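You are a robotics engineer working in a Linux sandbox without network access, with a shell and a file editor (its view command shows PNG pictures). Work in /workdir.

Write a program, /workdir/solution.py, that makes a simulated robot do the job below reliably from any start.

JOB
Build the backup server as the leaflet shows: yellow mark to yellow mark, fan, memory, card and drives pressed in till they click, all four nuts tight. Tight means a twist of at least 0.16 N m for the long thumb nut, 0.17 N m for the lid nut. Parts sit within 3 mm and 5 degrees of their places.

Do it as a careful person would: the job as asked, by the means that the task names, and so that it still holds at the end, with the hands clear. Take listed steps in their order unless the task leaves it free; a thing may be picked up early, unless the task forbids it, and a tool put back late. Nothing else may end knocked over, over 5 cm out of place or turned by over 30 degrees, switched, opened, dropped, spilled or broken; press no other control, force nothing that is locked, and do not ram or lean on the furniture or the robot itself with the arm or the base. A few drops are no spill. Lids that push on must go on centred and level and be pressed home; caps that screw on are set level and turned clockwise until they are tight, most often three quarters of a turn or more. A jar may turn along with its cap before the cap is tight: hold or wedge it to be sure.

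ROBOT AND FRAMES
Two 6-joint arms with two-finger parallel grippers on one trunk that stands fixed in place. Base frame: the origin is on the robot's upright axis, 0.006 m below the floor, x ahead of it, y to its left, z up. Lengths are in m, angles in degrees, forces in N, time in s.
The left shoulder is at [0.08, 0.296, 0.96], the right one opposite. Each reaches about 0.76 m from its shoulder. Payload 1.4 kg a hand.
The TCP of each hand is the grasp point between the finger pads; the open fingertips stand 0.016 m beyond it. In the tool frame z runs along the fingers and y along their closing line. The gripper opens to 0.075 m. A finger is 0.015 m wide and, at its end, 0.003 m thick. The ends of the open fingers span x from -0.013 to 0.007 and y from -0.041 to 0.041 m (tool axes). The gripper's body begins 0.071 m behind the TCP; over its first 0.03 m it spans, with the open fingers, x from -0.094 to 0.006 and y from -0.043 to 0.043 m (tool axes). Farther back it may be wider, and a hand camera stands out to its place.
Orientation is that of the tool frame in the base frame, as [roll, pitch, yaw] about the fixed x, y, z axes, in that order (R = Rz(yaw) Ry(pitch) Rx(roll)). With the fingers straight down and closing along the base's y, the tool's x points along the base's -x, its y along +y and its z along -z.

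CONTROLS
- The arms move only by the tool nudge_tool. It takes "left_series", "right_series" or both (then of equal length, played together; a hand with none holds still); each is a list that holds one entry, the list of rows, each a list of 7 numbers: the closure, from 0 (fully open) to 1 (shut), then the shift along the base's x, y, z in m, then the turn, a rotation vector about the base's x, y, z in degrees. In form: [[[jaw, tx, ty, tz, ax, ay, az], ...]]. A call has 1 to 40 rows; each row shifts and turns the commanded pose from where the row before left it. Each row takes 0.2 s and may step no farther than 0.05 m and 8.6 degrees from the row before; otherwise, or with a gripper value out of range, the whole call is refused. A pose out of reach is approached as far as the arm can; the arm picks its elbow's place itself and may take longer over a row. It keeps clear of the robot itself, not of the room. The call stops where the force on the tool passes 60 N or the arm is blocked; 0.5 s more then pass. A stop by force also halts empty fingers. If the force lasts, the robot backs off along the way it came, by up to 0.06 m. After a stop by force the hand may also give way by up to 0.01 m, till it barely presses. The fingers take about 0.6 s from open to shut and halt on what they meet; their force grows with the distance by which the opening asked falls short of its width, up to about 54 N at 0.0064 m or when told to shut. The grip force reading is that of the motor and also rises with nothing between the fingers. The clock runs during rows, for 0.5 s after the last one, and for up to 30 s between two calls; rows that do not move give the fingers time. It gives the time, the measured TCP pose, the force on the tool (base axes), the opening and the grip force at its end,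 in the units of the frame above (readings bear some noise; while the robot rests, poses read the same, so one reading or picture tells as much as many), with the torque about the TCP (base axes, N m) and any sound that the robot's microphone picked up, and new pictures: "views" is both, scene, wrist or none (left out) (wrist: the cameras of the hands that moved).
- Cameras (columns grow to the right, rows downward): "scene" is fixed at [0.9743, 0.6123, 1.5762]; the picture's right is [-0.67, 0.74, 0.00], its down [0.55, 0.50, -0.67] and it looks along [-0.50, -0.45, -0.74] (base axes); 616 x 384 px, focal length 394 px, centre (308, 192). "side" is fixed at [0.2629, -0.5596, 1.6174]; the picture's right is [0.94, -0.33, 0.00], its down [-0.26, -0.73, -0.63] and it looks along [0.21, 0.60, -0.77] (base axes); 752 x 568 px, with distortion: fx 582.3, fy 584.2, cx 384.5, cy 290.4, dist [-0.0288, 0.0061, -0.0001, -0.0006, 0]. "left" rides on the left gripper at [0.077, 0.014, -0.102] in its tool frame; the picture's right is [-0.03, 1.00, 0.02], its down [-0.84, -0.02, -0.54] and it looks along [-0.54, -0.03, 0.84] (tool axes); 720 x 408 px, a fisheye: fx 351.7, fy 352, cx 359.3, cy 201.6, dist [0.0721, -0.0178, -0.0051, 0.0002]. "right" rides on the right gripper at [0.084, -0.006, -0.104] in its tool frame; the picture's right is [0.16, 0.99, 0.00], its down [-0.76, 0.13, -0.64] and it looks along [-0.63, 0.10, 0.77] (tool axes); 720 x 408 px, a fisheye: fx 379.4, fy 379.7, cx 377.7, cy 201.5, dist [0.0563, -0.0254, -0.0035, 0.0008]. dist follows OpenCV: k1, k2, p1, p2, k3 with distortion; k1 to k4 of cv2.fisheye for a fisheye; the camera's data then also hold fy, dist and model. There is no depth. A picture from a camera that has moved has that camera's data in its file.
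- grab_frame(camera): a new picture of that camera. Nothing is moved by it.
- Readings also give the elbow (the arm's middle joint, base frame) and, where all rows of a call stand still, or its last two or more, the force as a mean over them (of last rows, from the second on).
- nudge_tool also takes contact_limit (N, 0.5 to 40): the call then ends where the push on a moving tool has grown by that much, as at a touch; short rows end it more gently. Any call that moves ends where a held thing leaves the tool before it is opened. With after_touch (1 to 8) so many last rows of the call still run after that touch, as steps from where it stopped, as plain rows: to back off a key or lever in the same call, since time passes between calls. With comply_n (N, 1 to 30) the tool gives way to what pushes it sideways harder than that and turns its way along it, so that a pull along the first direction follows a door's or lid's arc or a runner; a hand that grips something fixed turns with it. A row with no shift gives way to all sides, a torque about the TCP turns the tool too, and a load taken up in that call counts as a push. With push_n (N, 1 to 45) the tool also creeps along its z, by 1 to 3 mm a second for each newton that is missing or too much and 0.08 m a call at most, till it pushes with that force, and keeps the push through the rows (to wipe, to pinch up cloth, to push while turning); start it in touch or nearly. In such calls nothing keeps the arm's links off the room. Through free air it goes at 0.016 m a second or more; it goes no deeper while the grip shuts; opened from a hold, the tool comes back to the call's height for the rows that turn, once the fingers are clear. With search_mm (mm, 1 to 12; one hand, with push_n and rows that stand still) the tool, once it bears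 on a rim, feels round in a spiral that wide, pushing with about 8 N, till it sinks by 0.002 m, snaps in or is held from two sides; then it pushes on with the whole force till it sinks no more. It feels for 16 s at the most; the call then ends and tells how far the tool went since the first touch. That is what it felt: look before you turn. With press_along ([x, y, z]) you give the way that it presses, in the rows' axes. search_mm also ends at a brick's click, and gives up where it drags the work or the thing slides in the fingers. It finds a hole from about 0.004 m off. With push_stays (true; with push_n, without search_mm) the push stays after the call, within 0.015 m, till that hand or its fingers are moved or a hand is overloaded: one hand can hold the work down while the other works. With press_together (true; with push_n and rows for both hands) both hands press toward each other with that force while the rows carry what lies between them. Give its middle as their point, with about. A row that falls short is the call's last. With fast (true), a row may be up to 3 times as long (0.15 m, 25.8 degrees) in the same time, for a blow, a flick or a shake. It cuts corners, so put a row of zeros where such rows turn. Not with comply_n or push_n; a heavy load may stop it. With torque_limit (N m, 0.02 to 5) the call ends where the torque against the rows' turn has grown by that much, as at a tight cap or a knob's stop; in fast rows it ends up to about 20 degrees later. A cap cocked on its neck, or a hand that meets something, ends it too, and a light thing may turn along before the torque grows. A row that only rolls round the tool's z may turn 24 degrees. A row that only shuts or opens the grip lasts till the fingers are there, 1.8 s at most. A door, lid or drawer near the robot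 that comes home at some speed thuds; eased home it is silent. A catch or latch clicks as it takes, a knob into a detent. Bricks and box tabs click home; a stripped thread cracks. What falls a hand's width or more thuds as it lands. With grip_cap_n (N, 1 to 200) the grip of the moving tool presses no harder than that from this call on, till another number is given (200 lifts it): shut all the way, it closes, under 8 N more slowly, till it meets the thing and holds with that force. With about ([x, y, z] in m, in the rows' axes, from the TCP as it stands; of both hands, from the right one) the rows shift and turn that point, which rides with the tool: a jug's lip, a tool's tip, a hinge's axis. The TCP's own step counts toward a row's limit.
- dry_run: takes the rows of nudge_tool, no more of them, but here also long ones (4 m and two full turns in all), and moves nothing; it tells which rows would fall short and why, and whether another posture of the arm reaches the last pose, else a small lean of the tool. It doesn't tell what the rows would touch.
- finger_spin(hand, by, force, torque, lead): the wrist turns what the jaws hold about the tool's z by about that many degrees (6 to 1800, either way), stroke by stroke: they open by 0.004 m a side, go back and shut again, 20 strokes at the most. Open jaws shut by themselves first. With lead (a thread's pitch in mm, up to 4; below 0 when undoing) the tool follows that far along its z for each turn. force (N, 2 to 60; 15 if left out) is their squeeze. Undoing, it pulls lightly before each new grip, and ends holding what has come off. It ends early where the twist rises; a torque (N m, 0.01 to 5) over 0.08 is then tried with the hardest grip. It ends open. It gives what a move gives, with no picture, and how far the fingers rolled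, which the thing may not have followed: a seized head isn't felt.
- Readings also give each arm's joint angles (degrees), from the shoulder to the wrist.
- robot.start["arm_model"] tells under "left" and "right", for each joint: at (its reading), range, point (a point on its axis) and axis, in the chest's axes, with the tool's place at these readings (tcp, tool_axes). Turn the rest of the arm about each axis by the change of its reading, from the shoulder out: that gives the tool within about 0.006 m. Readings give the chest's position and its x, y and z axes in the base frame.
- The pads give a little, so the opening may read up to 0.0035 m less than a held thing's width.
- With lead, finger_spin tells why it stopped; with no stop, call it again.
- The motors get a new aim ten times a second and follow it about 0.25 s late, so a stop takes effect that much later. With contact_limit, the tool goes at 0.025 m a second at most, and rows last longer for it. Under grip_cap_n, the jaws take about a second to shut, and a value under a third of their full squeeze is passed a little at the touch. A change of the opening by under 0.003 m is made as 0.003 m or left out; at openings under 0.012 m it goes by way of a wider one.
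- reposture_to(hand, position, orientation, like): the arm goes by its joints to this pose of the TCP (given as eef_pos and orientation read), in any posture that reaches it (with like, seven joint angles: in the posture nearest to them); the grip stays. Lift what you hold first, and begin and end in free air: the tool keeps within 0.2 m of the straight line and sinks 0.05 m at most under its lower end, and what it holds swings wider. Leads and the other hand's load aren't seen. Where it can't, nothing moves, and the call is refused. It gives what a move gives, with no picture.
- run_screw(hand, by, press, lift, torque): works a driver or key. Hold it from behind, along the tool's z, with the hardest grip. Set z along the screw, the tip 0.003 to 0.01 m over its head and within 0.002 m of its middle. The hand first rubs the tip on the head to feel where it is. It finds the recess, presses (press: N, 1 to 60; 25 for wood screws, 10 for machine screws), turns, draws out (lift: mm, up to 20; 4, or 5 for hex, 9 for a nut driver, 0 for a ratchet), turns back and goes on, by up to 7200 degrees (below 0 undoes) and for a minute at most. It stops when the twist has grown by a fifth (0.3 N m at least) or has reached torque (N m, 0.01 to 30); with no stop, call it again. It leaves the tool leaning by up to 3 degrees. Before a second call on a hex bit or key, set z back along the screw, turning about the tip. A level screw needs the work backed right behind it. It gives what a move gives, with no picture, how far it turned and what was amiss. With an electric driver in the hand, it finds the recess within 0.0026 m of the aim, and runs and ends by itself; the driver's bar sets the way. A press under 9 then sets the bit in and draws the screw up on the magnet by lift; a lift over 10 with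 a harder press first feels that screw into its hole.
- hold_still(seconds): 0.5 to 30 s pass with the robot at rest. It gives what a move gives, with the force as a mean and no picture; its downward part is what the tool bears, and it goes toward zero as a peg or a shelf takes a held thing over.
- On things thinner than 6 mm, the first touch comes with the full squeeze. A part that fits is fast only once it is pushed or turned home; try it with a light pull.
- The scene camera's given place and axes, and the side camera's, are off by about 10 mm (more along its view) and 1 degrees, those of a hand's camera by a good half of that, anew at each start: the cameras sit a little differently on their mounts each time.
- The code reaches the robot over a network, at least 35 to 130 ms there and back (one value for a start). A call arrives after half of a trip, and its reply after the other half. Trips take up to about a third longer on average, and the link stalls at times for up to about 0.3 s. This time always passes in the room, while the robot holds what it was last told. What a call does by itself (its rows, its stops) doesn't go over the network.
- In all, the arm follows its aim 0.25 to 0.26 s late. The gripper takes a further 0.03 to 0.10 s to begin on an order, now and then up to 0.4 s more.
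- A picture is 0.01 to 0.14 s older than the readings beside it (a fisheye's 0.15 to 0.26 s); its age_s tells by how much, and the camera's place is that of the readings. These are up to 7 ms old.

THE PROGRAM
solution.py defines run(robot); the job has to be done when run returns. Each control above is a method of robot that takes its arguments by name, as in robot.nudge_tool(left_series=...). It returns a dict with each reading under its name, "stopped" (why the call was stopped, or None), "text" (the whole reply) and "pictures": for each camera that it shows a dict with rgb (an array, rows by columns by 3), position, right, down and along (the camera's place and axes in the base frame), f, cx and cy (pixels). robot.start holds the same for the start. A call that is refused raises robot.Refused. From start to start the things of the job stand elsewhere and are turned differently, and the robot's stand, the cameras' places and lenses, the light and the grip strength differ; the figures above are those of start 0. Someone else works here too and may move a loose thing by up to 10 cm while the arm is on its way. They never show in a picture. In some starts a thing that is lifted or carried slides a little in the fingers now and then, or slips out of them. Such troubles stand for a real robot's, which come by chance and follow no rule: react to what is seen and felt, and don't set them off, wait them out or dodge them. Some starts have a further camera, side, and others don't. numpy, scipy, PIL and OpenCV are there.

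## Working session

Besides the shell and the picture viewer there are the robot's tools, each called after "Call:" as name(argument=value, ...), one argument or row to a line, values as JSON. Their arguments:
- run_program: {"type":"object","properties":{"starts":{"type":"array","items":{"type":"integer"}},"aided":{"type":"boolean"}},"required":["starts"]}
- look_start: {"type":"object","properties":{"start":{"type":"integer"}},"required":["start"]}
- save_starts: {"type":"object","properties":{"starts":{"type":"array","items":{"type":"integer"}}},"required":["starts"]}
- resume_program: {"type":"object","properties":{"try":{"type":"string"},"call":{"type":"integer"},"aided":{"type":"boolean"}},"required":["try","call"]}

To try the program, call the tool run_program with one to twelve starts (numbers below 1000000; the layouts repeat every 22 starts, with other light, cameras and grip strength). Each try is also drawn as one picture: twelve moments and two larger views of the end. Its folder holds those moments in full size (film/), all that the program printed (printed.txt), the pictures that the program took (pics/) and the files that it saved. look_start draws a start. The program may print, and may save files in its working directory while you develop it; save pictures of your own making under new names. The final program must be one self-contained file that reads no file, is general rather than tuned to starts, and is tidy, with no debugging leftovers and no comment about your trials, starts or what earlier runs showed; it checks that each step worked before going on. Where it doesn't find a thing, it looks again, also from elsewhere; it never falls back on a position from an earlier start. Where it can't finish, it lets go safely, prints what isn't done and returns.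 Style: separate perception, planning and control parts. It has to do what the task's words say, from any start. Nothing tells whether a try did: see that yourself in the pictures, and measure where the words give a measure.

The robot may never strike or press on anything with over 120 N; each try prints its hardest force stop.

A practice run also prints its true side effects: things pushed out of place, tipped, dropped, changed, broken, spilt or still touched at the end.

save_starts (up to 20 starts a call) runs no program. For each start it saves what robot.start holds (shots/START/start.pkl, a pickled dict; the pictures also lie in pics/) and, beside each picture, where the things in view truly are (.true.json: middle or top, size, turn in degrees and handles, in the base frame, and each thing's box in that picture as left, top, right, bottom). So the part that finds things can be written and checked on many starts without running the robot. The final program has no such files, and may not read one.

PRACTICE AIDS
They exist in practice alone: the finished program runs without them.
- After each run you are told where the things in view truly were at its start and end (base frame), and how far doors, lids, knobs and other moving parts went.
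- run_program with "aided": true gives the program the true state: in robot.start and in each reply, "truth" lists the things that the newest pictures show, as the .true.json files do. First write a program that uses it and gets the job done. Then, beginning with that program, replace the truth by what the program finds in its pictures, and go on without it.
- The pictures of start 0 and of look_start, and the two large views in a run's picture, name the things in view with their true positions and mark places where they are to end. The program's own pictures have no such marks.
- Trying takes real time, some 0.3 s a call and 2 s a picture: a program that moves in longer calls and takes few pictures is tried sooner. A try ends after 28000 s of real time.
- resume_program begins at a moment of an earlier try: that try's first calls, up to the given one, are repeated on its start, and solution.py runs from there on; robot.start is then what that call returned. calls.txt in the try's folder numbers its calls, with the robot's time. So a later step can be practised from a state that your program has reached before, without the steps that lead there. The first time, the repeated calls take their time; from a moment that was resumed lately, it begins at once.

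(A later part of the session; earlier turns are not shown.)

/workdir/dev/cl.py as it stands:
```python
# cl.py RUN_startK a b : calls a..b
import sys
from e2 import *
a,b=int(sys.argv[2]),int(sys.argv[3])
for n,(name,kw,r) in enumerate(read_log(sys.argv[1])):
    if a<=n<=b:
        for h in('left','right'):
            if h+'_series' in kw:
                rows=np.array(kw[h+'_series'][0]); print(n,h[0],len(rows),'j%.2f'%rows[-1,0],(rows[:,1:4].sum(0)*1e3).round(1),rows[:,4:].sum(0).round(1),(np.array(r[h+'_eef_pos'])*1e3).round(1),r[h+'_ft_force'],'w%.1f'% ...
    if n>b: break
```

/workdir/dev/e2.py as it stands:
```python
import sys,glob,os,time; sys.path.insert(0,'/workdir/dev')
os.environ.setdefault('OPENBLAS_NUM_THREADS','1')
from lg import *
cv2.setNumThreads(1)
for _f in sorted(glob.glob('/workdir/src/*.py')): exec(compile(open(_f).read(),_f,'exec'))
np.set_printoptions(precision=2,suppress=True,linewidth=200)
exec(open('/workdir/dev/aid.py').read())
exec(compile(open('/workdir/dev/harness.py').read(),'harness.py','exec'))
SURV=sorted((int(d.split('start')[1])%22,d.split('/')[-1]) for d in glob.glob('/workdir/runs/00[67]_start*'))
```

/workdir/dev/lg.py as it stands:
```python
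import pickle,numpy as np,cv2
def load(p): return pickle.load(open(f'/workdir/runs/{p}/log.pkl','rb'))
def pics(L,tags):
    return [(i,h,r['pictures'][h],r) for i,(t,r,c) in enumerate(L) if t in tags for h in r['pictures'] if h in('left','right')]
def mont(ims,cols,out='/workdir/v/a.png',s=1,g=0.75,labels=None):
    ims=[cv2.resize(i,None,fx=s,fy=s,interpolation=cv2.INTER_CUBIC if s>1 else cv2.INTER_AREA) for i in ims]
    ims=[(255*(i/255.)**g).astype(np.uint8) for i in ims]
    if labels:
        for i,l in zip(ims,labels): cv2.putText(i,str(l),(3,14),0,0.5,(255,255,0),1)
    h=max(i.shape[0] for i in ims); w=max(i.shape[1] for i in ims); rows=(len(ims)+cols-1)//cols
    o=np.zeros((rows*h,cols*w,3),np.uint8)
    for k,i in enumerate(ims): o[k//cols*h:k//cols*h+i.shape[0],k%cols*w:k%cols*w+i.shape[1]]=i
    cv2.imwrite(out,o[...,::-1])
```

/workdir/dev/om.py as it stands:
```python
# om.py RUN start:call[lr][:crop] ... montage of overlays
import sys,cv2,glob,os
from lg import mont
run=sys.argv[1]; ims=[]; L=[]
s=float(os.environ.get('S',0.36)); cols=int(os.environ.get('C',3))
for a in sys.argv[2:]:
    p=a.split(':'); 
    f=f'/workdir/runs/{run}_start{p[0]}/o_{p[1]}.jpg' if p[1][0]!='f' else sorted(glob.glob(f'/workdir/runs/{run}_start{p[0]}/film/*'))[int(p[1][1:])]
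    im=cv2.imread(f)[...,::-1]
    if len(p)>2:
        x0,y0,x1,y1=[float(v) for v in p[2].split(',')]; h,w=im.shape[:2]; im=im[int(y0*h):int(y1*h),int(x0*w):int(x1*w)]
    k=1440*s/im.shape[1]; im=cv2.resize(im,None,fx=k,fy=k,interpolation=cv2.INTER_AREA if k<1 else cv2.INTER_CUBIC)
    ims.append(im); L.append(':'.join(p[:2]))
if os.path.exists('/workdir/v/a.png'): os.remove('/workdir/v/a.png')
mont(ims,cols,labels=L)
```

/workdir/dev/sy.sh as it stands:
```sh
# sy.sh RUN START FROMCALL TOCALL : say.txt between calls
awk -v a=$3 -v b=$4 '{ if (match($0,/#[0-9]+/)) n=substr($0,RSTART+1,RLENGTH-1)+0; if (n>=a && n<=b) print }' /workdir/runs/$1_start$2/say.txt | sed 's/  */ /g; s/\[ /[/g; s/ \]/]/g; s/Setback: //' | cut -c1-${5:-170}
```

```bash
cd /workdir; sh dev/sy.sh 016 47 400 413 ; sh dev/sy.sh 016 47 448 530 | head -50; echo; sh dev/sy.sh 016 78 331 410 | head -40
```

```text
 #400 look r:frame 0.77/246 d0.4 l:frame 0.83/255 d0.4 r:sink 0.86/131 d0.8 l:sink 0.81/144 d1.9 r:fan 0.63/134 d0.4 l:fan 0.76/124 d2.6
* => fan est 0.3 0.2 0.9 true [-1.3 0.1 0.7 91. 0.] clicks 1
== checkpoint p4 call 400 t 716.2 cpu 100
* STEP 5 memory module
* pick #400 modul r(lean 10 off 2 wedge 0) slant 11
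 #403 look r:modul 0.82/194 d3.5
 #408 look r:modul 0.80/193 d5.5
 miss [0.2 0.1 -0.7 -0.1 -0. 0.]
 width 5.3/6.1 51.3
 #413 look r:modul 0.98/119 d6.1
 in hand [4.8 0.2 -2.9 0.3 -0.1 0.2]
* hand over #413 l(lean 120 off 43 wedge 0)
 #452 look r:modul 0.77/128 d4.0
 in hand [0.7 0.2 -2.8 0.4 1. 0.3]
 vantage True el 49 d 0.25 apart 74 cpu 0.1
== checkpoint ov5 call 454 t 818.0 cpu 115
 #455 look r:frame 0.66/260 d2.4 l:frame 0.63/281 d0.7 r:sink 0.80/84 d2.5 l:sink 0.81/150 d1.6 r:modul 0.90/129 d1.6 l:modul 0.89/110 d0.7
 was [0.1 -0.8 38.5] est [3.2 -0.4 40.9 0.5 -1.1 0.5] true [2.8 -0.4 45.4 1. 1.]
 #460 look r:frame 0.66/223 d0.9 l:frame 0.59/267 d0.6 r:sink 0.79/109 d0.5 l:sink 0.78/146 d2.2 r:modul 0.66/132 d0.9 l:modul 0.81/108 d0.8
 was [-1.5 1.4 24.4] est [-2.6 1. 23.7 0.3 0.2 0.5] true [-3.5 1. 24.1 1. 3.]
 #465 look r:frame 0.72/201 d0.6 l:frame 0.62/257 d0.5 r:sink 0.77/106 d0.5 l:sink 0.81/136 d1.6 r:modul 0.75/131 d0.9 l:modul 0.72/105 d1.0
 was [-0.3 -0.9 17.1] est [1.5 -1.4 14.4 -0.6 0.1 -0.1] true [0.7 -1.4 14.5 0. 2.]
 #466 look r:frame 0.68/201 d0.3 l:frame 0.62/256 d0.5 r:sink 0.78/106 d0.3 l:sink 0.81/134 d1.4 l:modul 0.78/108 d2.1
 was [1.5 -1.4 14.4] est [0.5 -1.3 13.3 -0.3 1.6 0.1] true [0.7 -1.4 14.5 0. 2.]
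 #471 look r:frame 0.67/200 d2.1 l:frame 0.62/238 d0.2 r:sink 0.78/101 d0.5 l:sink 0.61/128 d0.9 r:modul 0.71/125 d0.8 l:modul 0.61/105 d0.3
 was [-0.8 -0.1 12.5] est [1.8 0.2 11.4 0.2 0.1 -0.4] true [1.8 -0.4 13.4 0. 0.]
 #476 look r:frame 0.65/196 d2.3 l:frame 0.66/235 d0.3 r:sink 0.75/82 d0.2 l:sink 0.62/117 d1.5 r:modul 0.64/126 d0.4 l:modul 0.55/96 d0.2
 was [10.3 -12.1 -0.5] est [10.3 -11. 0.9 -2.5 -1.9 -0.1] true [9.7 -11.4 2.8 0. 3.]
 #481 look r:frame 0.65/193 d1.6 l:frame 0.60/234 d0.1 r:sink 0.69/81 d0.1 l:sink 0.53/117 d0.6 r:modul 0.68/124 d0.5 l:modul 0.61/93 d0.3
 was [11.7 -11.4 -2.2] est [11. -11.3 -0.2 -2.5 -1.5 -0.2] true [10.8 -11.5 0.7 0. 2.]
 strokes 6 z -11.1 -11.4 -13.3 -13.7 -14.0 -13.8
 #493 look l:frame 0.67/229 d0.4 l:sink 0.86/76 d1.2 r:modul 0.61/112 d0.4 l:modul 0.67/46 d5.0
 was [15.8 -19.5 -13.8] est [19.3 -16.2 -12.7 -1.3 -1.6 -0.4] true [10.7 -12.6 0.7 0. 1.]
 #495 look l:frame 0.68/242 d0.1 r:modul 0.64/99 d0.3 MISS sink
 was [17.5 -15.3 -5.5] est [17.5 -15.3 -5.3 -1.5 -1.8 -0.4] true [10.7 -12.6 0.7 0. 0.]
 #500 look r:frame 0.51/188 d5.2 l:frame 0.64/222 d0.2 r:sink 0.61/70 d2.7 l:sink 0.69/76 d2.6 r:modul 0.57/125 d0.7
 was [13.9 -14.5 -6.5] est [11. -12. -1.8 -2.3 -1.9 0.1] true [10.7 -12.6 0.7 0. 1.]
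 #505 look r:frame 0.53/191 d5.4 l:frame 0.67/222 d0.1 r:sink 0.75/72 d0.7 l:sink 0.78/76 d0.6 r:modul 0.61/124 d0.4
 was [11.9 -14.1 -6.2] est [10.8 -12. -2. -2.4 -1.4 0.2] true [10.7 -12.6 0.7 0. 1.]
 #510 look r:frame 0.54/184 d4.3 l:frame 0.66/218 d0.1 r:sink 0.70/58 d3.1 l:sink 0.68/85 d2.1 r:modul 0.60/124 d0.5
 was [12.8 -12.9 -6.1] est [11. -12. -2. -1.9 -1.3 0.1] true [10.7 -12.6 0.7 0. 0.]
 #515 look r:frame 0.66/183 d2.0 l:frame 0.65/220 d0.1 r:sink 0.54/65 d2.0 l:sink 0.56/87 d1.9 r:modul 0.60/126 d0.7
 was [10.9 -11.9 -2.8] est [11.1 -11.7 -0.7 -1.1 -1.1 -0.1] true [10.7 -12.6 0.7 0. 0.]
 #520 look r:frame 0.63/186 d4.4 l:frame 0.67/215 d0.2 r:sink 0.72/51 d2.4 l:sink 0.76/72 d1.8 r:modul 0.53/126 d0.4
 was [12.3 -13.3 -6.] est [10.9 -11.9 -2.1 -1.3 -1.1 0.1] true [10.7 -12.6 0.7 0. 0.]
 #525 look r:frame 0.54/181 d4.5 l:frame 0.66/218 d0.3 r:sink 0.80/52 d2.0 l:sink 0.59/38 d1.7 MISS modul
 was [14.4 -15.8 -14.] est [14.3 -13.8 -10.2 -1.4 -2.6 0.4] true [12.8 -14.8 0.7 0. 0.]
 #526 look r:frame 0.62/178 d1.3 l:frame 0.67/218 d0.2 r:sink 0.70/73 d0.4 l:sink 0.56/60 d0.8 MISS modul
 was [14.3 -13.8 -10.2] est [14.6 -13.4 -8.9 -0.9 -2.6 0.3] true [12.8 -14.8 0.7 0. 0.]
!! the memory module cannot be seen over its seat.
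 #530 look r:modul 0.61/103 d7.4
* hand over #530 l(lean 120 off 43 wedge 0)

 #331 look r:frame 0.68/269 d2.5 l:frame 0.78/214 d0.5 r:sink 0.85/146 d0.4 l:sink 0.95/223 d0.4 r:nut 0.99/122 d0.7 l:nut 0.90/143 d2.2
* => nut est 0.2 3.6 0.1 true [-0.2 0. 4.5 75. 0.] clicks 0
== checkpoint p2 call 331 t 745.4 cpu 144
* STEP 3 long thumb nut
* pick #331 nut r(lean 10 off 1 wedge 0) slant 9
 #334 look r:nut 0.64/115 d2.0
 #338 look MISS nut
 miss [-0.4 -0.3 -1.2 -0. 0.3 -0.2]
 width 16.6/18.0 50.1
 #345 look r:nut 0.58/90 d1.9
 in hand [-1.3 -0.6 -0.9 0.7 -2.7 -0.2]
 vantage True el 23 d 0.24 apart 47 cpu 0.1
== checkpoint ov3 call 347 t 777.3 cpu 145
 #348 look r:frame 0.64/233 d3.3 l:frame 0.75/290 d2.5 r:sink 0.88/168 d0.4 l:sink 1.00/93 d0.2 r:nut 0.94/90 d3.1 l:nut 0.78/122 d1.5
 was [0.6 -4.8 31.5] est [2.1 -5.1 32.6 -2.5 1.3 0.3] true [2.2 -3.8 34.4 72. 3.]
 #350 look r:frame 0.61/239 d4.7 l:frame 0.76/284 d0.6 r:sink 0.91/162 d0.5 l:sink 0.98/92 d0.0 r:nut 0.93/87 d0.2 l:nut 0.88/119 d1.8
 was [-1.7 -0.1 18.5] est [2.3 -3.3 17.8 -0.4 0.1 0.1] true [1.9 -2.4 18.4 72. 1.]
 #352 look r:frame 0.57/227 d2.9 l:frame 0.75/289 d0.3 r:sink 0.89/169 d0.3 l:sink 0.99/92 d0.1 r:nut 0.98/86 d0.1 l:nut 1.00/121 d2.0
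 was [-0.5 1.1 19.3] est [1.4 -1.7 19.3 0.1 0.3 0.1] true [1.6 -1. 20.4 72. 1.]
 #353 look r:frame 0.58/229 d0.2 l:frame 0.76/289 d0.3 r:sink 0.88/169 d0.4 l:sink 0.99/94 d0.1 r:nut 0.98/87 d0.1 l:nut 0.99/121 d1.6
 was [1.4 -1.7 19.3] est [1.5 -1.7 19.4 0.1 0.3 0.1] true [1.6 -1. 20.4 72. 1.]
 #358 look r:frame 0.57/217 d2.5 l:frame 0.76/281 d0.2 r:sink 0.90/162 d0.3 l:sink 0.98/90 d0.2 r:nut 0.90/92 d0.6 l:nut 0.90/119 d2.0
 was [-1.8 1.1 9.6] est [0.7 -0.5 8. 0.3 0.2 0.3] true [0.4 0.9 8.4 72. 1.]
 #363 look r:frame 0.62/237 d3.1 l:frame 0.77/281 d0.2 r:sink 0.89/159 d0.4 l:sink 0.98/92 d0.2 r:nut 0.87/94 d0.5 l:nut 0.79/115 d1.9
 was [0.9 -0. 11.4] est [3.1 -1.7 11.5 0.3 -0.3 -0.1] true [2.9 -0.7 12.4 72. 0.]
 #368 look r:frame 0.60/227 d1.6 l:frame 0.78/285 d0.1 r:sink 0.91/152 d0.1 l:sink 0.98/92 d0.1 r:nut 0.82/93 d0.4 l:nut 0.86/98 d3.8
 was [3.4 -1.5 11.1] est [5. -2. 11.3 -0.2 -0.6 0.1] true [5.2 -1. 11.4 72. 1.]
 strokes 6 z 10.1 9.7 9.3 8.1 8.9 8.7
 #380 look r:frame 0.63/219 d2.6 l:frame 0.78/279 d0.1 r:sink 0.88/160 d0.4 l:sink 0.96/88 d0.2 r:nut 0.88/94 d0.3 l:nut 0.80/115 d0.5
 was [1. -0.8 8.7] est [2.2 -1.9 10.7 -0.4 0.1 0.4] true [1.6 -1. 11.4 72. 1.]
 #382 look r:frame 0.62/230 d3.5 l:frame 0.77/288 d0.1 r:sink 0.92/153 d0.2 l:sink 0.98/93 d0.1 r:nut 0.87/95 d0.2 l:nut 0.96/98 d3.0
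 was [2.3 0.7 14.7] est [5.5 -0. 12. 0.5 -0.5 0.3] true [4.9 0.4 12.4 72. 1.]
 #387 look r:frame 0.66/219 d2.5 l:frame 0.78/290 d0.1 r:sink 0.92/151 d0.3 l:sink 0.97/87 d0.3 r:nut 0.73/92 d0.8 l:nut 0.86/97 d3.0
 was [9.3 -1.4 8.9] est [8.8 -1.8 11.3 -0.2 -1.7 -0.2] true [7.9 -0.4 12.4 71. 2.]
 #392 look l:nut 0.72/46 d5.7 MISS frame MISS sink
 was [27.4 37.4 -3.9] est [30.6 43.7 -3.1 1.3 -6.7 -1.4] true [4.9 4.5 5.5 73. 58.]
 #393 look l:sink 0.61/120 d6.8 l:nut 0.53/59 d0.7 MISS frame
 was [30.6 43.7 -3.1] est [31. 44. -2.9 1.5 -6.6 -1.4] true [4.9 4.5 5.5 73. 58.]
 #398 look l:frame 0.75/299 d28.6 r:sink 0.66/134 d9.2 l:sink 0.91/65 d4.3 MISS nut
 was [18.5 -26.8 8.1] est [1.9 -51.2 8.4 -4.1 -4.5 9.4] true [0. -40.5 22.4 41. 79.]
```

```bash
cd /workdir/dev; python cl.py 016_start78 353 368 | grep ' r '; python cl.py 016_start78 380 392 | grep ' r '; echo; python cl.py 016_start47 466 481 | grep ' r '; C=2 S=.5 python om.py 016 78:368l 78:387l 47:471l 47:476l
```

```text
353 r 1 j1.00 [0. 0. 0.] [0. 0. 0.] [457.6  66.8 829.8] [-1.6, -1.3, -0.2] w16.4 
354 r 2 j1.00 [ -3.8  -4.5 -15.2] [-1.1  1.9  0. ] [457.8  63.9 820.8] [-7.8, -5.3, 2.0] w16.4 
355 r 1 j1.00 [0.8 2.1 2.8] [ 0.5 -1.1  0.2] [455.5  65.1 821.7] [8.6, 5.9, 1.9] w16.4 
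356 r 1 j1.00 [2.8 1.  2. ] [ 0.1 -0.9  0. ] [453.9  66.9 820.5] [-1.7, -1.0, 1.1] w16.4 
357 r 1 j1.00 [ 4.  -1.   3.2] [ 0.1 -0.7 -0.1] [459.3  66.3 820.2] [9.9, 5.7, -1.2] w16.4 
358 r 1 j1.00 [0. 0. 0.] [0. 0. 0.] [459.1  65.9 818.5] [2.5, 3.4, -1.1] w16.4 
359 r 1 j1.00 [ 0.4 -1.   3.3] [ 0.1  0.4 -0.2] [461.5  65.  826. ] [-4.9, -3.2, -0.3] w16.4 
360 r 1 j1.00 [-2.4  0.6 -2.5] [-0.1  0.6 -0.1] [459.   63.8 822.5] [-5.4, -4.0, -0.4] w16.4 
361 r 1 j1.00 [-0.4  2.   1.1] [ 0.3 -0.4 -0. ] [458.   66.7 822.1] [7.9, 6.2, -0.7] w16.4 
362 r 1 j1.00 [ 0.1 -1.   1.4] [-0.  -0.1 -0.1] [457.4  65.3 821.6] [-9.4, -6.4, 0.2] w16.4 
363 r 1 j1.00 [0. 0. 0.] [0. 0. 0.] [457.6  65.6 822. ] [-1.8, -1.4, 0.4] w16.4 
364 r 1 j1.00 [3.5 0.  2.1] [ 0.4 -0.1  0.1] [460.2  66.3 824.1] [8.1, 5.2, -2.3] w16.4 
365 r 2 j1.00 [ -8.   -6.3 -13.1] [-1.6  2.6  0.2] [457.2  62.2 820.8] [-7.3, -5.2, 1.9] w16.4 
366 r 1 j1.00 [2.3 3.4 2.9] [ 0.4 -1.2 -0. ] [457.   63.1 821.1] [-3.3, -2.6, 1.1] w16.4 
367 r 1 j1.00 [2.2 2.5 2.7] [ 0.3 -1.  -0.1] [455.7  65.1 821.3] [3.5, 2.9, 1.4] w16.4 
368 r 1 j1.00 [0. 0. 0.] [0. 0. 0.] [455.6  65.1 821.2] [3.2, 1.3, 1.6] w16.4 
380 r 1 j1.00 [0. 0. 0.] [0. 0. 0.] [456.8  65.9 818.9] [-3.6, -3.2, 6.7] w16.4 
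381 r 8 j1.00 [-2.5  7.8 34.4] [3.  0.4 0.4] [457.4  64.1 823.1] [9.1, 6.4, -2.1] w16.4 
382 r 1 j1.00 [0. 0. 0.] [0. 0. 0.] [456.9  63.5 822.4] [2.4, 0.8, -0.1] w16.4 
383 r 6 j1.00 [-21.4 -17.7 -42.5] [-5.1  7.3 -0.5] [457.3  61.2 819.8] [3.3, 0.2, 7.2] w16.4 
384 r 1 j1.00 [-4.7 -0.9 -2.1] [-1.1  0.3  0.8] [455.5  61.3 818.6] [-3.9, -5.0, 7.7] w16.4 
385 r 1 j1.00 [-4.6 -2.  -2.6] [-1.2  0.5  0.6] [452.3  62.6 818.3] [-2.3, -3.4, 9.1] w16.4 
386 r 1 j1.00 [-4.9 -5.3 -5.8] [-1.5  1.1  0.4] [452.3  62.4 818.5] [4.9, 0.6, 9.4] w16.6 
387 r 1 j1.00 [0. 0. 0.] [0. 0. 0.] [452.   62.3 818.2] [3.0, -0.3, 9.5] w16.6 
388 r 5 j1.00 [-16.7 -13.6 -36.5] [-3.5  4.7  0.3] [440.2  78.1 806.8] [-0.5, 3.1, 12.1] w16.8 
389 r 3 j1.00 [ 17.9 -11.7  19.6] [-1.7 -4.2  0.1] [436.5  82.  800.5] [1.4, 7.3, 6.8] w16.6 
390 r 4 j1.00 [ 19.4 -16.6  26.7] [-1.5 -4.  -1. ] [440.3  40.6 799.6] [4.3, 9.9, 2.8] w16.6 
391 r 4 j1.00 [17.  25.4 24.6] [ 7.3 -4.6 -0.6] [454.3  25.  803.8] [-10.4, -6.7, 1.0] w16.6 
392 r 1 j1.00 [0. 0. 0.] [0. 0. 0.] [455.7  24.1 804.1] [-2.3, -1.4, -0.1] w16.6 

466 r 1 j1.00 [0. 0. 0.] [0. 0. 0.] [448.   59.9 795.4] [3.4, 2.9, 1.0] w5.3 
467 r 1 j1.00 [ 0.6 -0.1 -3.3] [-1.8 -0.2 -0.2] [450.6  60.5 796.6] [-11.7, -10.5, -0.6] w5.3 
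468 r 1 j1.00 [-1.8  0.6 -2. ] [-0.4  0.2 -0.1] [448.4  59.1 792.7] [-6.6, -7.0, -0.3] w5.3 
469 r 1 j1.00 [0.5 2.1 2. ] [ 0.2 -0.5 -0. ] [448.5  60.1 791.9] [-8.6, -7.5, -0.2] w5.3 
470 r 1 j1.00 [0.4 1.  2.8] [ 0.2 -0.2 -0.1] [448.8  61.9 794.9] [4.1, 3.6, 0.8] w5.3 
471 r 1 j1.00 [0. 0. 0.] [0. 0. 0.] [448.8  61.8 794.6] [2.9, 2.1, 1.4] w5.3 
472 r 3 j1.00 [-10.7  -8.4 -15.2] [-2.7  2.8  0.4] [439.6  54.5 785.4] [-0.7, -0.9, 0.2] w5.3 
473 r 3 j1.00 [ -9.8  -9.8 -16.7] [-2.7  2.6  0.1] [438.9  53.3 783.3] [5.1, 4.4, 4.0] w5.3 
474 r 2 j1.00 [-6.  -5.8 -9.9] [-1.6  1.5  0. ] [438.4  53.4 782.8] [5.1, 3.1, 6.7] w5.3 
475 r 1 j1.00 [-1.7 -2.2 -4.5] [-0.6  0.4 -0.1] [438.4  52.9 782.2] [1.3, 0.9, 6.7] w5.3 
476 r 1 j1.00 [0. 0. 0.] [0. 0. 0.] [438.2  52.8 781.9] [-0.9, -0.9, 5.7] w5.3 
477 r 3 j1.00 [-12.5 -11.1 -16.8] [-3.   2.9  0.1] [436.9  52.1 779.3] [4.1, 4.2, 12.4] w5.3 
478 r 2 j1.00 [ -9.   -8.5 -11. ] [-2.3  2.   0.2] [436.2  52.  778.5] [-2.5, -3.2, 13.5] w5.3 
479 r 2 j1.00 [ -8.8  -8.9 -10. ] [-2.2  2.1  0.1] [437.   51.9 778.5] [-1.2, -2.4, 16.0] w5.3 
480 r 1 j1.00 [1.9 2.4 1. ] [ 0.5 -0.5  0. ] [438.1  51.5 779. ] [-0.8, -3.2, 17.0] w5.3 
481 r 1 j1.00 [0. 0. 0.] [0. 0. 0.] [438.1  51.6 779.1] [-0.4, -1.6, 16.5] w5.3 
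```

View /workdir/v/a.png

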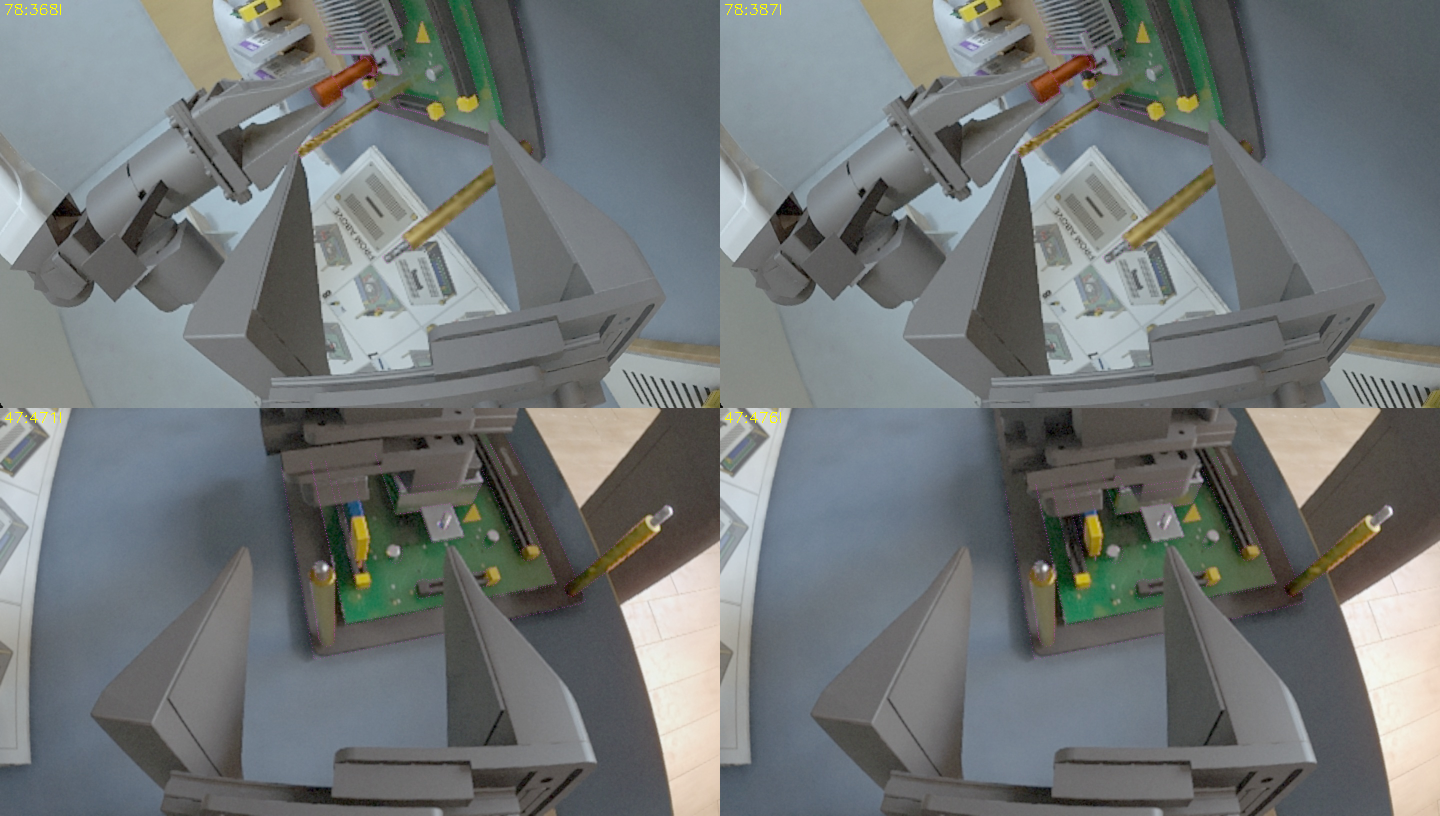

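```bash
cd /workdir/dev; cat mp.py; cat t7.py; ls ../surv | tr '\n' ' '
```

```text
from e2 import *
def plan_view(scs,k=330):
    im=np.zeros((int(.78*k),int(1.12*k),3),np.uint8); px=lambda P:np.c_[(.58-P[:,1])*k,(.92-P[:,0])*k].astype(np.int32)
    for sc,col in zip(scs[::-1],[(255,255,0),(70,70,160)]):
        for b in sc.bodies()[:-1][:None if col[0]>99 else 1]: cv2.polylines(im,[cv2.convexHull(px(carry(b.pose,b.model.corners*b.scale)))],True,col)
    sc=scs[-1]
    for s in SEATS[2:]:
        if s.kind not in(LID,FAN): cv2.polylines(im,[cv2.convexHull(px(carry(sc.seat_pose(s),s.kind.model.corners)))],True,(0,255,120))
    cv2.polylines(im,[px(carry(sc.edge,[(0,-2,0),(0,2,0)]))],False,(255,80,80))
    for a in sc.arms: cv2.circle(im,tuple(map(int,px(a.linkage.root[None])[0])),int(.5*k),(140,140,140))
    return im
if __name__=='__main__':
    mont([plan_view([pickle.load(open('/workdir/surv/%s_%s.sc'%(w,n),'rb')) for w in('found','drag')]) for n in sys.argv[1:]],4,labels=sys.argv[1:],g=1)
# whole job on a kinematic fake, from found scenes
from e2 import *
import e2
exec(open('logs.py').read().split('D.o=[]')[0])
O=[]; say=lambda *a:None
def g(h): return '%s(%.0f,%.0f)'%(h.arm.name[0],slant(h.pose),1e3*norm(carry(h.pose,FINGERTIPS)[:2]))
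Rig.look=lambda s,a,t:list(t)
Job.look_round=lambda s:O.append('SURVEY')
@wrap(Hands,'reach_for')
def _(s,go,hold,part):
    D.width=hold.width; w=90-angle_between(hold.pose[:3,1],Z); O.append(g(hold)+('w%.0f'%abs(w) if 3<abs(w)<40 else '')); go()
@wrap(Hands,'slide_frame')
def _(s,go,way): D.width=.01; O.append('DRAG '+'>'.join('%.2f,%.2f,%.0f'%(*p[:2,3],heading(p[:,0])) for p in way[::2])); go()
@wrap(Hands,'set_down')
def _(s,go,arm,rest):
    p=arm.load; O.append('down(%.2f,%.2f)'%tuple(rest[:2,3])); go(); p.put(s.scene.table,rest,doubt(1,1))
@wrap(Hands,'hand_over')
def _(s,go,*a): O.append('=>'); go()
@wrap(Itinerary,'from_hold')
def _(s,go,h):
    r=go()
    if r.action=='seat' and r.cost>6: O.append('c%.0f'%r.cost)
    return r
@wrap(Hands,'watch')
def _(s,go,*a):
    r=go()
    if not r: O.append('NOWATCH')
    return r
def rd(s):
    s.come_on(); s.hands.withdraw(s.arm)
    if np.ptp(s.angles)<150 or slant(s.hold.pose)>1: O.append('sp%d/%.0f'%(np.ptp(s.angles),slant(s.hold.pose)))
    return True
Spanner.run_down=rd
Fitting.sink=Fitting.lay=lambda s:s.rig.lead({s.arm:[s.tool_at(offset(),0)]})
Fitting.rub=lambda s,*a:s.sink(); Fitting.press_in=lambda s:0
def po(s,*a): s.rig.clicks+=1
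Hands.press_on=po
e2.TRIES=2; _p=print
def print(*a): O.append(' '.join(a).replace('Setback: ','!!')[:70])
e2.print=print
def one(f):
    O.clear(); sc=pickle.load(open(f,'rb')); t0=time.process_time(); S0=Scene; e2.Scene=lambda st:sc; rb=FakeRobot(sc); j=Job(rb); e2.Scene=S0
    try:
        Survey.load_board(types.SimpleNamespace(scene=sc)); j.persist(j.bring_frame); j.scene.tmp=0; pickle.dump(sc,open(f.replace('found','drag'),'wb'))
        for k,seat in enumerate(SEATS):
            n=len(O); j.persist(j.install,seat); o=O[n:]; del O[n:]
            if len(o)>1 or 'w' in o[0]: O.append('| %d:'%k+' '.join(o))
            for a in sc.arms:
                if a.load: a.load.parent=None; a.load=None; j.rig.open(a)
            if seat not in j.done: p=[p for p in sc.parts if p.kind is seat.kind and p.parent is not sc.frame][0]; p.put(sc.frame,sc.seat_pose(seat),doubt(1,1))
    except Exception: O.append(traceback.format_exc()[-700:])
    return '%s t%.0f cpu%.0f '%(f[-6:-3],rb.t,time.process_time()-t0)+' '.join(O)
if __name__=='__main__':
    from multiprocessing import Pool
    with Pool(2,maxtasksperchild=1) as p:
        for o in p.imap(one,sorted(f for a in sys.argv[1:] for f in glob.glob('/workdir/surv/found_%s.sc'%a))): _p(o,flush=True)
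a00.pkl a01.pkl a02.pkl a03.pkl a04.pkl a05.pkl a06.pkl a07.pkl a08.pkl a09.pkl a10.pkl a11.pkl a12.pkl a13.pkl a14.pkl a15.pkl a16.pkl a17.pkl a18.pkl a19.pkl a20.pkl a21.pkl b01.pkl b03.pkl b08.pkl b09.pkl b11.pkl b15.pkl b32.pkl b41.pkl drag_a00.sc drag_a01.sc drag_a02.sc drag_a03.sc drag_a04.sc drag_a05.sc drag_a06.sc drag_a07.sc drag_a08.sc drag_a09.sc drag_a10.sc drag_a11.sc drag_a12.sc drag_a13.sc drag_a14.sc drag_a15.sc drag_a16.sc drag_a17.sc drag_a18.sc drag_a19.sc drag_a20.sc drag_a21.sc found_a00.sc found_a01.sc found_a02.sc found_a03.sc found_a04.sc found_a05.sc found_a06.sc found_a07.sc found_a08.sc found_a09.sc found_a10.sc found_a11.sc found_a12.sc found_a13.sc found_a14.sc found_a15.sc found_a16.sc found_a17.sc found_a18.sc found_a19.sc found_a20.sc found_a21.sc found_b01.sc found_b03.sc found_b08.sc found_b09.sc found_b11.sc found_b15.sc found_b32.sc found_b41.sc 
```

```bash
cd /workdir/dev; rm -f ../v/a.png; python mp.py a00 a01 a02 a03 a04 a05 a06 a07 a08 a09 a10 a11 a12 a13 a14 a15 a16 a17 a18 a19 a20 a21
```

```text
(no output)
```

View /workdir/v/a.png

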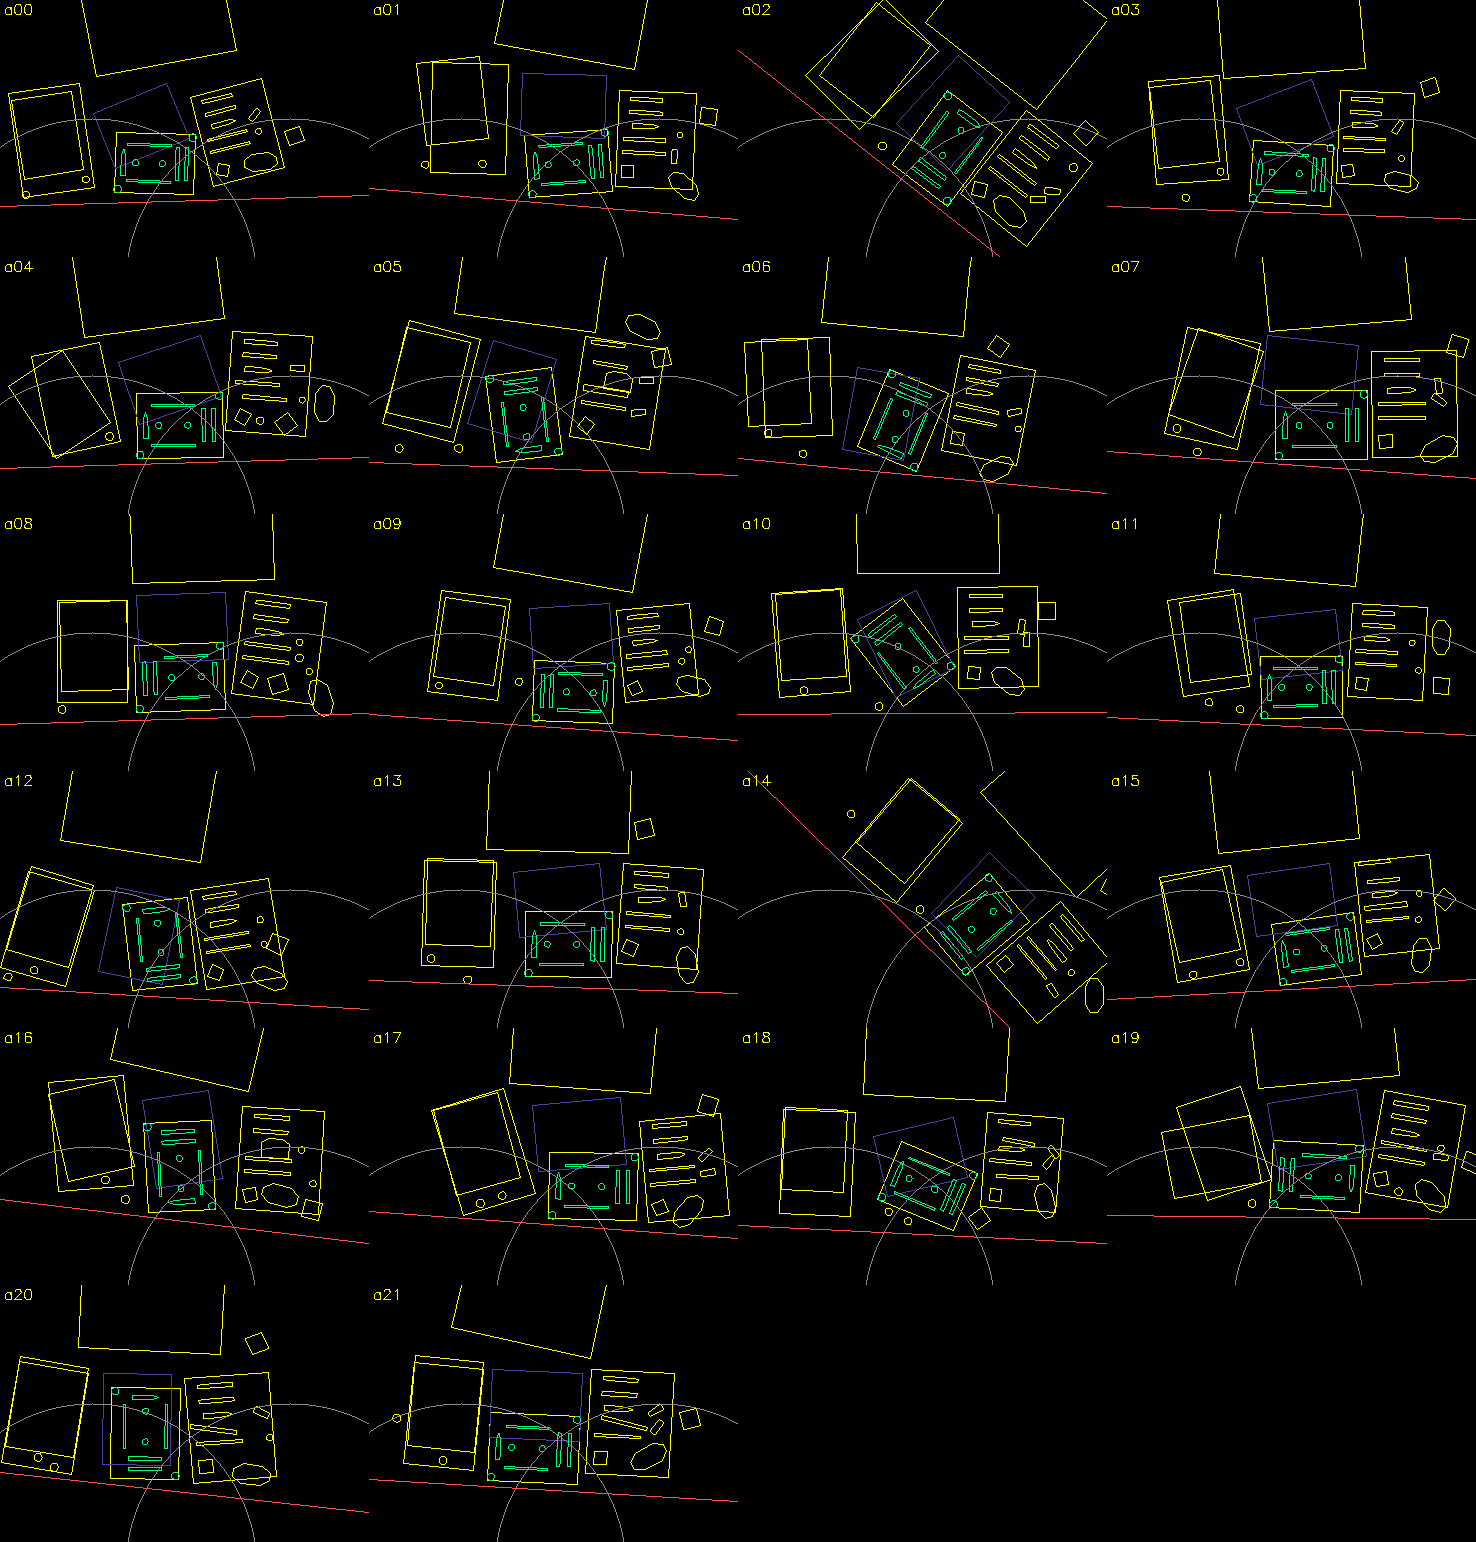

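```bash
cd /workdir; grep -h 'out of reach' runs/016_*/say.txt | sed 's/.*(row [0-9]*: //' | cut -c1-150 | sort | uniq -c; sh dev/sy.sh 016 55 468 490; sh dev/sy.sh 016 45 16 34;  sh dev/sy.sh 016 44 726 743; sh dev/sy.sh 016 44 844 900 | head -24;  sh dev/sy.sh 016 55 160 167; cd dev;  python om.py 016 55:471r 55:487r 45:19l 45:25l 78:104l 78:106r 2>&1 | tail -1; ls ../runs/016_start78/o_10* ../runs/016_start55/o_4[789]* ../runs/016_start45/o_[12]?l*
```

```text
      1 joint 4 at its end (1 is at the shoulder); short by 0.007 m and 4.0 degrees)
      1 joint 6 at its end (1 is at the shoulder); short by 0.011 m and 1.0 degrees)
      1 the arm can't take that pose from this posture; short by 0.006 m and 1.0 degrees)
      1 the arm can't take that pose from this posture; short by 0.007 m and 1.0 degrees)
      1 the arm can't take that pose from this posture; short by 0.009 m and 2.0 degrees)
      1 the arm would meet the other arm; short by 0.005 m and 1.0 degrees)
      1 the arm would meet the other arm; short by 0.006 m and 1.0 degrees)
      2 the arm would meet the other arm; short by 0.006 m and 1.0 degrees) / heard: snap
      4 the arm would meet the other arm; short by 0.007 m and 0.0 degrees)
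      3 the arm would meet the other arm; short by 0.007 m and 1.0 degrees)
      7 the arm would meet the other arm; short by 0.008 m and 0.0 degrees)
      7 the arm would meet the other arm; short by 0.008 m and 1.0 degrees)
      7 the arm would meet the other arm; short by 0.009 m and 0.0 degrees)
      2 the arm would meet the other arm; short by 0.01 m and 0.0 degrees)
      1 the arm would meet the robot's body; short by 0.004 m and 0.0 degrees)
      2 the arm would meet the robot's body; short by 0.005 m and 1.0 degrees)
      1 the arm would meet the robot's body; short by 0.006 m and 1.0 degrees)
      1 the arm would meet the robot's body; short by 0.006 m and 2.0 degrees)
      3 the arm would meet the robot's body; short by 0.007 m and 1.0 degrees)
      1 the arm would meet the robot's body; short by 0.007 m and 2.0 degrees)
      1 the arm would meet the robot's body; short by 0.008 m and 1.0 degrees)
      2 the arm would meet the robot's body; short by 0.009 m and 1.0 degrees)
      1 the arm would meet the robot's body; short by 0.01 m and 2.0 degrees)
      1 the arm would meet the robot's body; short by 0.011 m and 1.0 degrees)
      1 the arm would meet the robot's body; short by 0.017 m and 3.0 degrees)
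      1 the arm would meet the robot's body; short by 0.018 m and 0.0 degrees)
 #468 look r:frame 0.67/164 d2.3 l:frame 0.67/150 d0.3 r:sink 0.92/169 d0.4 r:card 0.79/195 d0.5 l:card 0.75/180 d0.8
* => card est 0.4 2.0 1.4 true [351.6 -11.3 -3.8 -99. 1.] clicks 1
== checkpoint p7 call 468 t 839.1 cpu 134
* STEP 8 backup drive
* pick #468 drive r(lean 10 off 2 wedge 0) slant 10
 #471 look r:drive 0.90/264 d4.7
 #477 look r:drive 0.70/210 d7.8
!! the fingers do not get round the backup drive.
* pick #485 drive r(lean 13 off 2 wedge -8) slant 11
 #487 look MISS drive
!! the backup drive is no longer where it was.
* survey #16 scale 0.970
== checkpoint survey call 16 t 41.0 cpu 36
* STEP f 
* pick #16 nut l(lean 0 off 0 wedge 0) slant 1
 #19 look l:nut 0.92/102 d4.2
 #24 look l:nut 0.89/97 d2.6
!! the fingers do not get round the lid nut.
 #726 look l:frame 0.73/163 d3.1 r:frame 0.86/162 d0.2 l:sink 0.83/108 d2.9 r:sink 0.70/102 d2.4 l:card 0.91/278 d0.2 r:card 0.79/326 d1.8
* => card est 0.5 1.5 0.5 true [-0.7 -0. 2.2 0. 0.] clicks 1
== checkpoint p7 call 726 t 1118.2 cpu 158
* STEP 8 backup drive
* pick #726 drive r(lean 31 off 6 wedge -7) slant 31
 #729 look r:drive 0.77/254 d12.5
 #735 look r:drive 0.69/263 d7.9
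!! the fingers do not get round the backup drive.
* pick #743 drive r(lean 31 off 6 wedge -7) slant 30
* pick #844 drive r(lean 16 off 3 wedge -16) slant 16
 #846 look r:drive 0.80/342 d2.7
 #851 look r:drive 0.67/307 d0.3
 miss [-1.6 -0.8 -4.4 -0.1 0.4 -0.]
 width 11.1/8.7 54.1
 #858 look r:drive 0.66/167 d1.2
 in hand [-0.9 -15.8 0.2 15.3 -3.4 0.2]
 vantage True el 17 d 0.35 apart 56 cpu 0.1
== checkpoint ov9 call 860 t 1350.5 cpu 186
 #861 look l:drive 0.66/292 d9.5 MISS frame MISS sink
 was [55.8 -36.4 62.5] est [54.8 -33.8 67.9 -14.1 -8.6 12.7] true [187.9 62.7 66. 58. 18.]
 #862 look l:drive 0.65/298 d3.2 MISS frame MISS sink
 was [54.8 -33.8 67.9] est [55.6 -33.2 67.6 -14.2 -9.1 12.7] true [187.9 62.7 66. 58. 18.]
!! the backup drive cannot be seen over its seat.
 #866 look MISS drive
 #867 look MISS drive
 vantage True el 23 d 0.24 apart 50 cpu 0.1
== checkpoint ov9 call 869 t 1364.0 cpu 188
 #870 look l:drive 0.55/267 d9.3 MISS frame MISS sink
 was [25.4 -19.2 51.7] est [27.2 -27.7 50.5 -16.2 -7.1 5.8] true [166.9 54. 48.7 60. 17.]
 #871 look l:drive 0.53/264 d1.7 MISS frame MISS sink
 was [27.2 -27.7 50.5] est [27.5 -26.9 50.4 -16. -7.4 6.] true [166.9 54. 48.7 60. 17.]
!! the backup drive cannot be seen over its seat.
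 #875 look MISS drive
 #164 look r:frame 0.72/305 d2.1 MISS proce
 strokes 11 z 9.1 9.2 8.9 0.6 0.4 -0.1 0.3 -0.3 0.0 -0.2 0.0
!! the processor has not stayed in its seat.
TypeError: 'NoneType' object is not subscriptable
../runs/016_start45/o_19l.jpg
../runs/016_start45/o_24l.jpg
../runs/016_start55/o_471r.jpg
../runs/016_start55/o_477r.jpg
../runs/016_start55/o_487r.jpg
../runs/016_start78/o_104l.jpg
../runs/016_start78/o_106r.jpg
```

```bash
cd /workdir/dev; python cl.py 016_start45 24 31; python cl.py 016_start55 471 483 | grep ' r '; ls ../runs/016_start78/o_{8,9}?[lr].jpg ../runs/016_start55/o_1[3-6]*.jpg | sed 's/.*o_//' | tr '\n' ' '; python om.py 016 55:471r 55:477r 45:24l 78:104l 78:106r 55:164r 2>&1 | tail -1; grep -n 'meet the' ../runs/016_*/say.txt | sed 's/.*start\([0-9]*\).*#\([0-9]*\) .*| \(.\).*meet the \(....\).*/\1:\2\3:\4/' | tr '\n' ' '
```

```text
24 l 1 j0.51 [0. 0. 0.] [0. 0. 0.] [445.9  90.7 770.9] [0.9, -0.1, 0.4] w37.0 
25 l 1 j0.51 [-0.2 -0.4 -7.6] [-0.2  0.1 -0.1] [446.3  91.1 763.3] [0.2, -0.4, 0.7] w37.0 
26 l 1 j0.51 [-0.6 -0.8 -0.1] [-0.2 -0.1 -0.2] [444.9  91.3 760.4] [3.4, -2.6, 1.4] w37.0 
27 l 1 j0.51 [ 0.8 -1.   2.8] [0.1 0.1 0.2] [443.6  91.4 760.7] [-1.2, 1.3, -0.6] w37.0 
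28 l 1 j0.51 [ 2.1 -1.1  2.5] [-0.1 -0.1  0.3] [448.5  88.5 767.7] [-5.4, 3.1, 0.5] w37.0 
29 l 6 j0.51 [ 0.6 -0.4 38.3] [-0. -0.  0.] [446.2  90.5 798.3] [-7.7, 5.5, -1.0] w37.0 
30 l 2 j0.41 [0. 0. 0.] [0. 0. 0.] [447.2  89.4 799.8] [1.9, -1.4, -0.5] w43.9 
31 l 3 j0.41 [-1.1  0.7 28.6] [0.4 0.4 0.1] [445.6  90.1 827.4] [-2.1, 1.7, -1.4] w43.9 
471 r 1 j0.67 [0. 0. 0.] [0. 0. 0.] [ 565.9 -257.5  829.5] [-6.4, -0.4, 1.3] w25.2 
472 r 12 j0.67 [ -48.2   12.4 -100.2] [-4.8 16.7 -1.5] [ 541.  -248.7  779.3] [-7.1, -2.9, 14.6] w24.9 
473 r 6 j0.67 [-22.6   2.7 -44.6] [-2.8  5.4  0.6] [ 539.5 -247.4  775.2] [-2.6, -6.4, 26.2] w24.4 
474 r 4 j0.67 [-17.8   0.9 -29.1] [-2.6  3.5  0.9] [ 538.3 -245.9  769. ] [-9.4, -8.4, 33.2] w24.1 
475 r 2 j0.67 [14.4  4.5  9.6] [-2.2 -3.6  0.9] [ 537.9 -244.4  769.6] [-9.3, -9.5, 30.2] w24.1 
476 r 1 j0.67 [3.2 3.3 2.4] [-0.  -1.1  1.8] [ 537.5 -243.2  769.4] [-5.9, -7.7, 32.1] w24.6 
477 r 1 j0.67 [0. 0. 0.] [0. 0. 0.] [ 537.6 -243.4  769.4] [-2.3, -7.3, 31.6] w24.6 
478 r 4 j0.67 [25.3 11.2 13.7] [ 3.5 -5.9  0.4] [ 541.1 -242.4  775.7] [-4.2, -8.5, 28.7] w24.4 
479 r 3 j0.67 [23.3  9.5 12.2] [ 3.2 -5.5  0.2] [ 542.2 -241.6  777.4] [-1.6, -9.3, 27.9] w24.4 
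480 r 2 j0.67 [16.3  7.6  8. ] [ 2.7 -3.7 -0.6] [ 557.8 -224.6  777.6] [-8.9, -7.8, 24.9] w24.4 
481 r 2 j0.67 [ -0.8 -13.1   4.4] [-2.5  0.5 -1.2] [ 557.7 -225.7  777.7] [-0.3, -6.3, 22.7] w24.4 
482 r 5 j0.67 [-38.6  -8.7  -9.8] [-0.7  9.4  0. ] [ 556.8 -226.5  777.5] [1.4, -5.1, 22.6] w24.9 
132l.jpg 132r.jpg 136l.jpg 136r.jpg 143l.jpg 143r.jpg 146r.jpg 164r.jpg 87l.jpg 89r.jpg 44:787r:othe 44:792r:othe 45:922r:robo 45:923r:robo 45:928r:robo 45:931r:robo 45:934r:robo 45:935r:robo 45:936r:robo 45:937r:robo 45:938r:robo 45:939r:robo 45:940r:robo 45:941r:robo 45:942r:robo 45:943r:robo 47:814r:othe 47:819r:othe 55:241r:othe 55:242r:othe 55:243r:othe 55:244r:othe 55:246r:othe 55:247r:othe 55:248r:othe 55:249r:othe 55:251r:othe 55:252r:othe 55:253r:othe 55:254r:othe 55:256r:othe 55:257r:othe 55:258r:othe 55:259r:othe 55:424r:othe 55:425r:othe 55:426r:othe 55:427r:othe 55:458r:othe 55:459r:othe 55:460r:othe 55:461r:othe 55:462r:othe 55:467r:othe 78:37r:robo 78:61r:robo 78:90l:othe 78:91l:othe 78:92l:othe 78:93l:othe ls: cannot access '../runs/016_start78/o_9?[lr].jpg': No such file or directory
```

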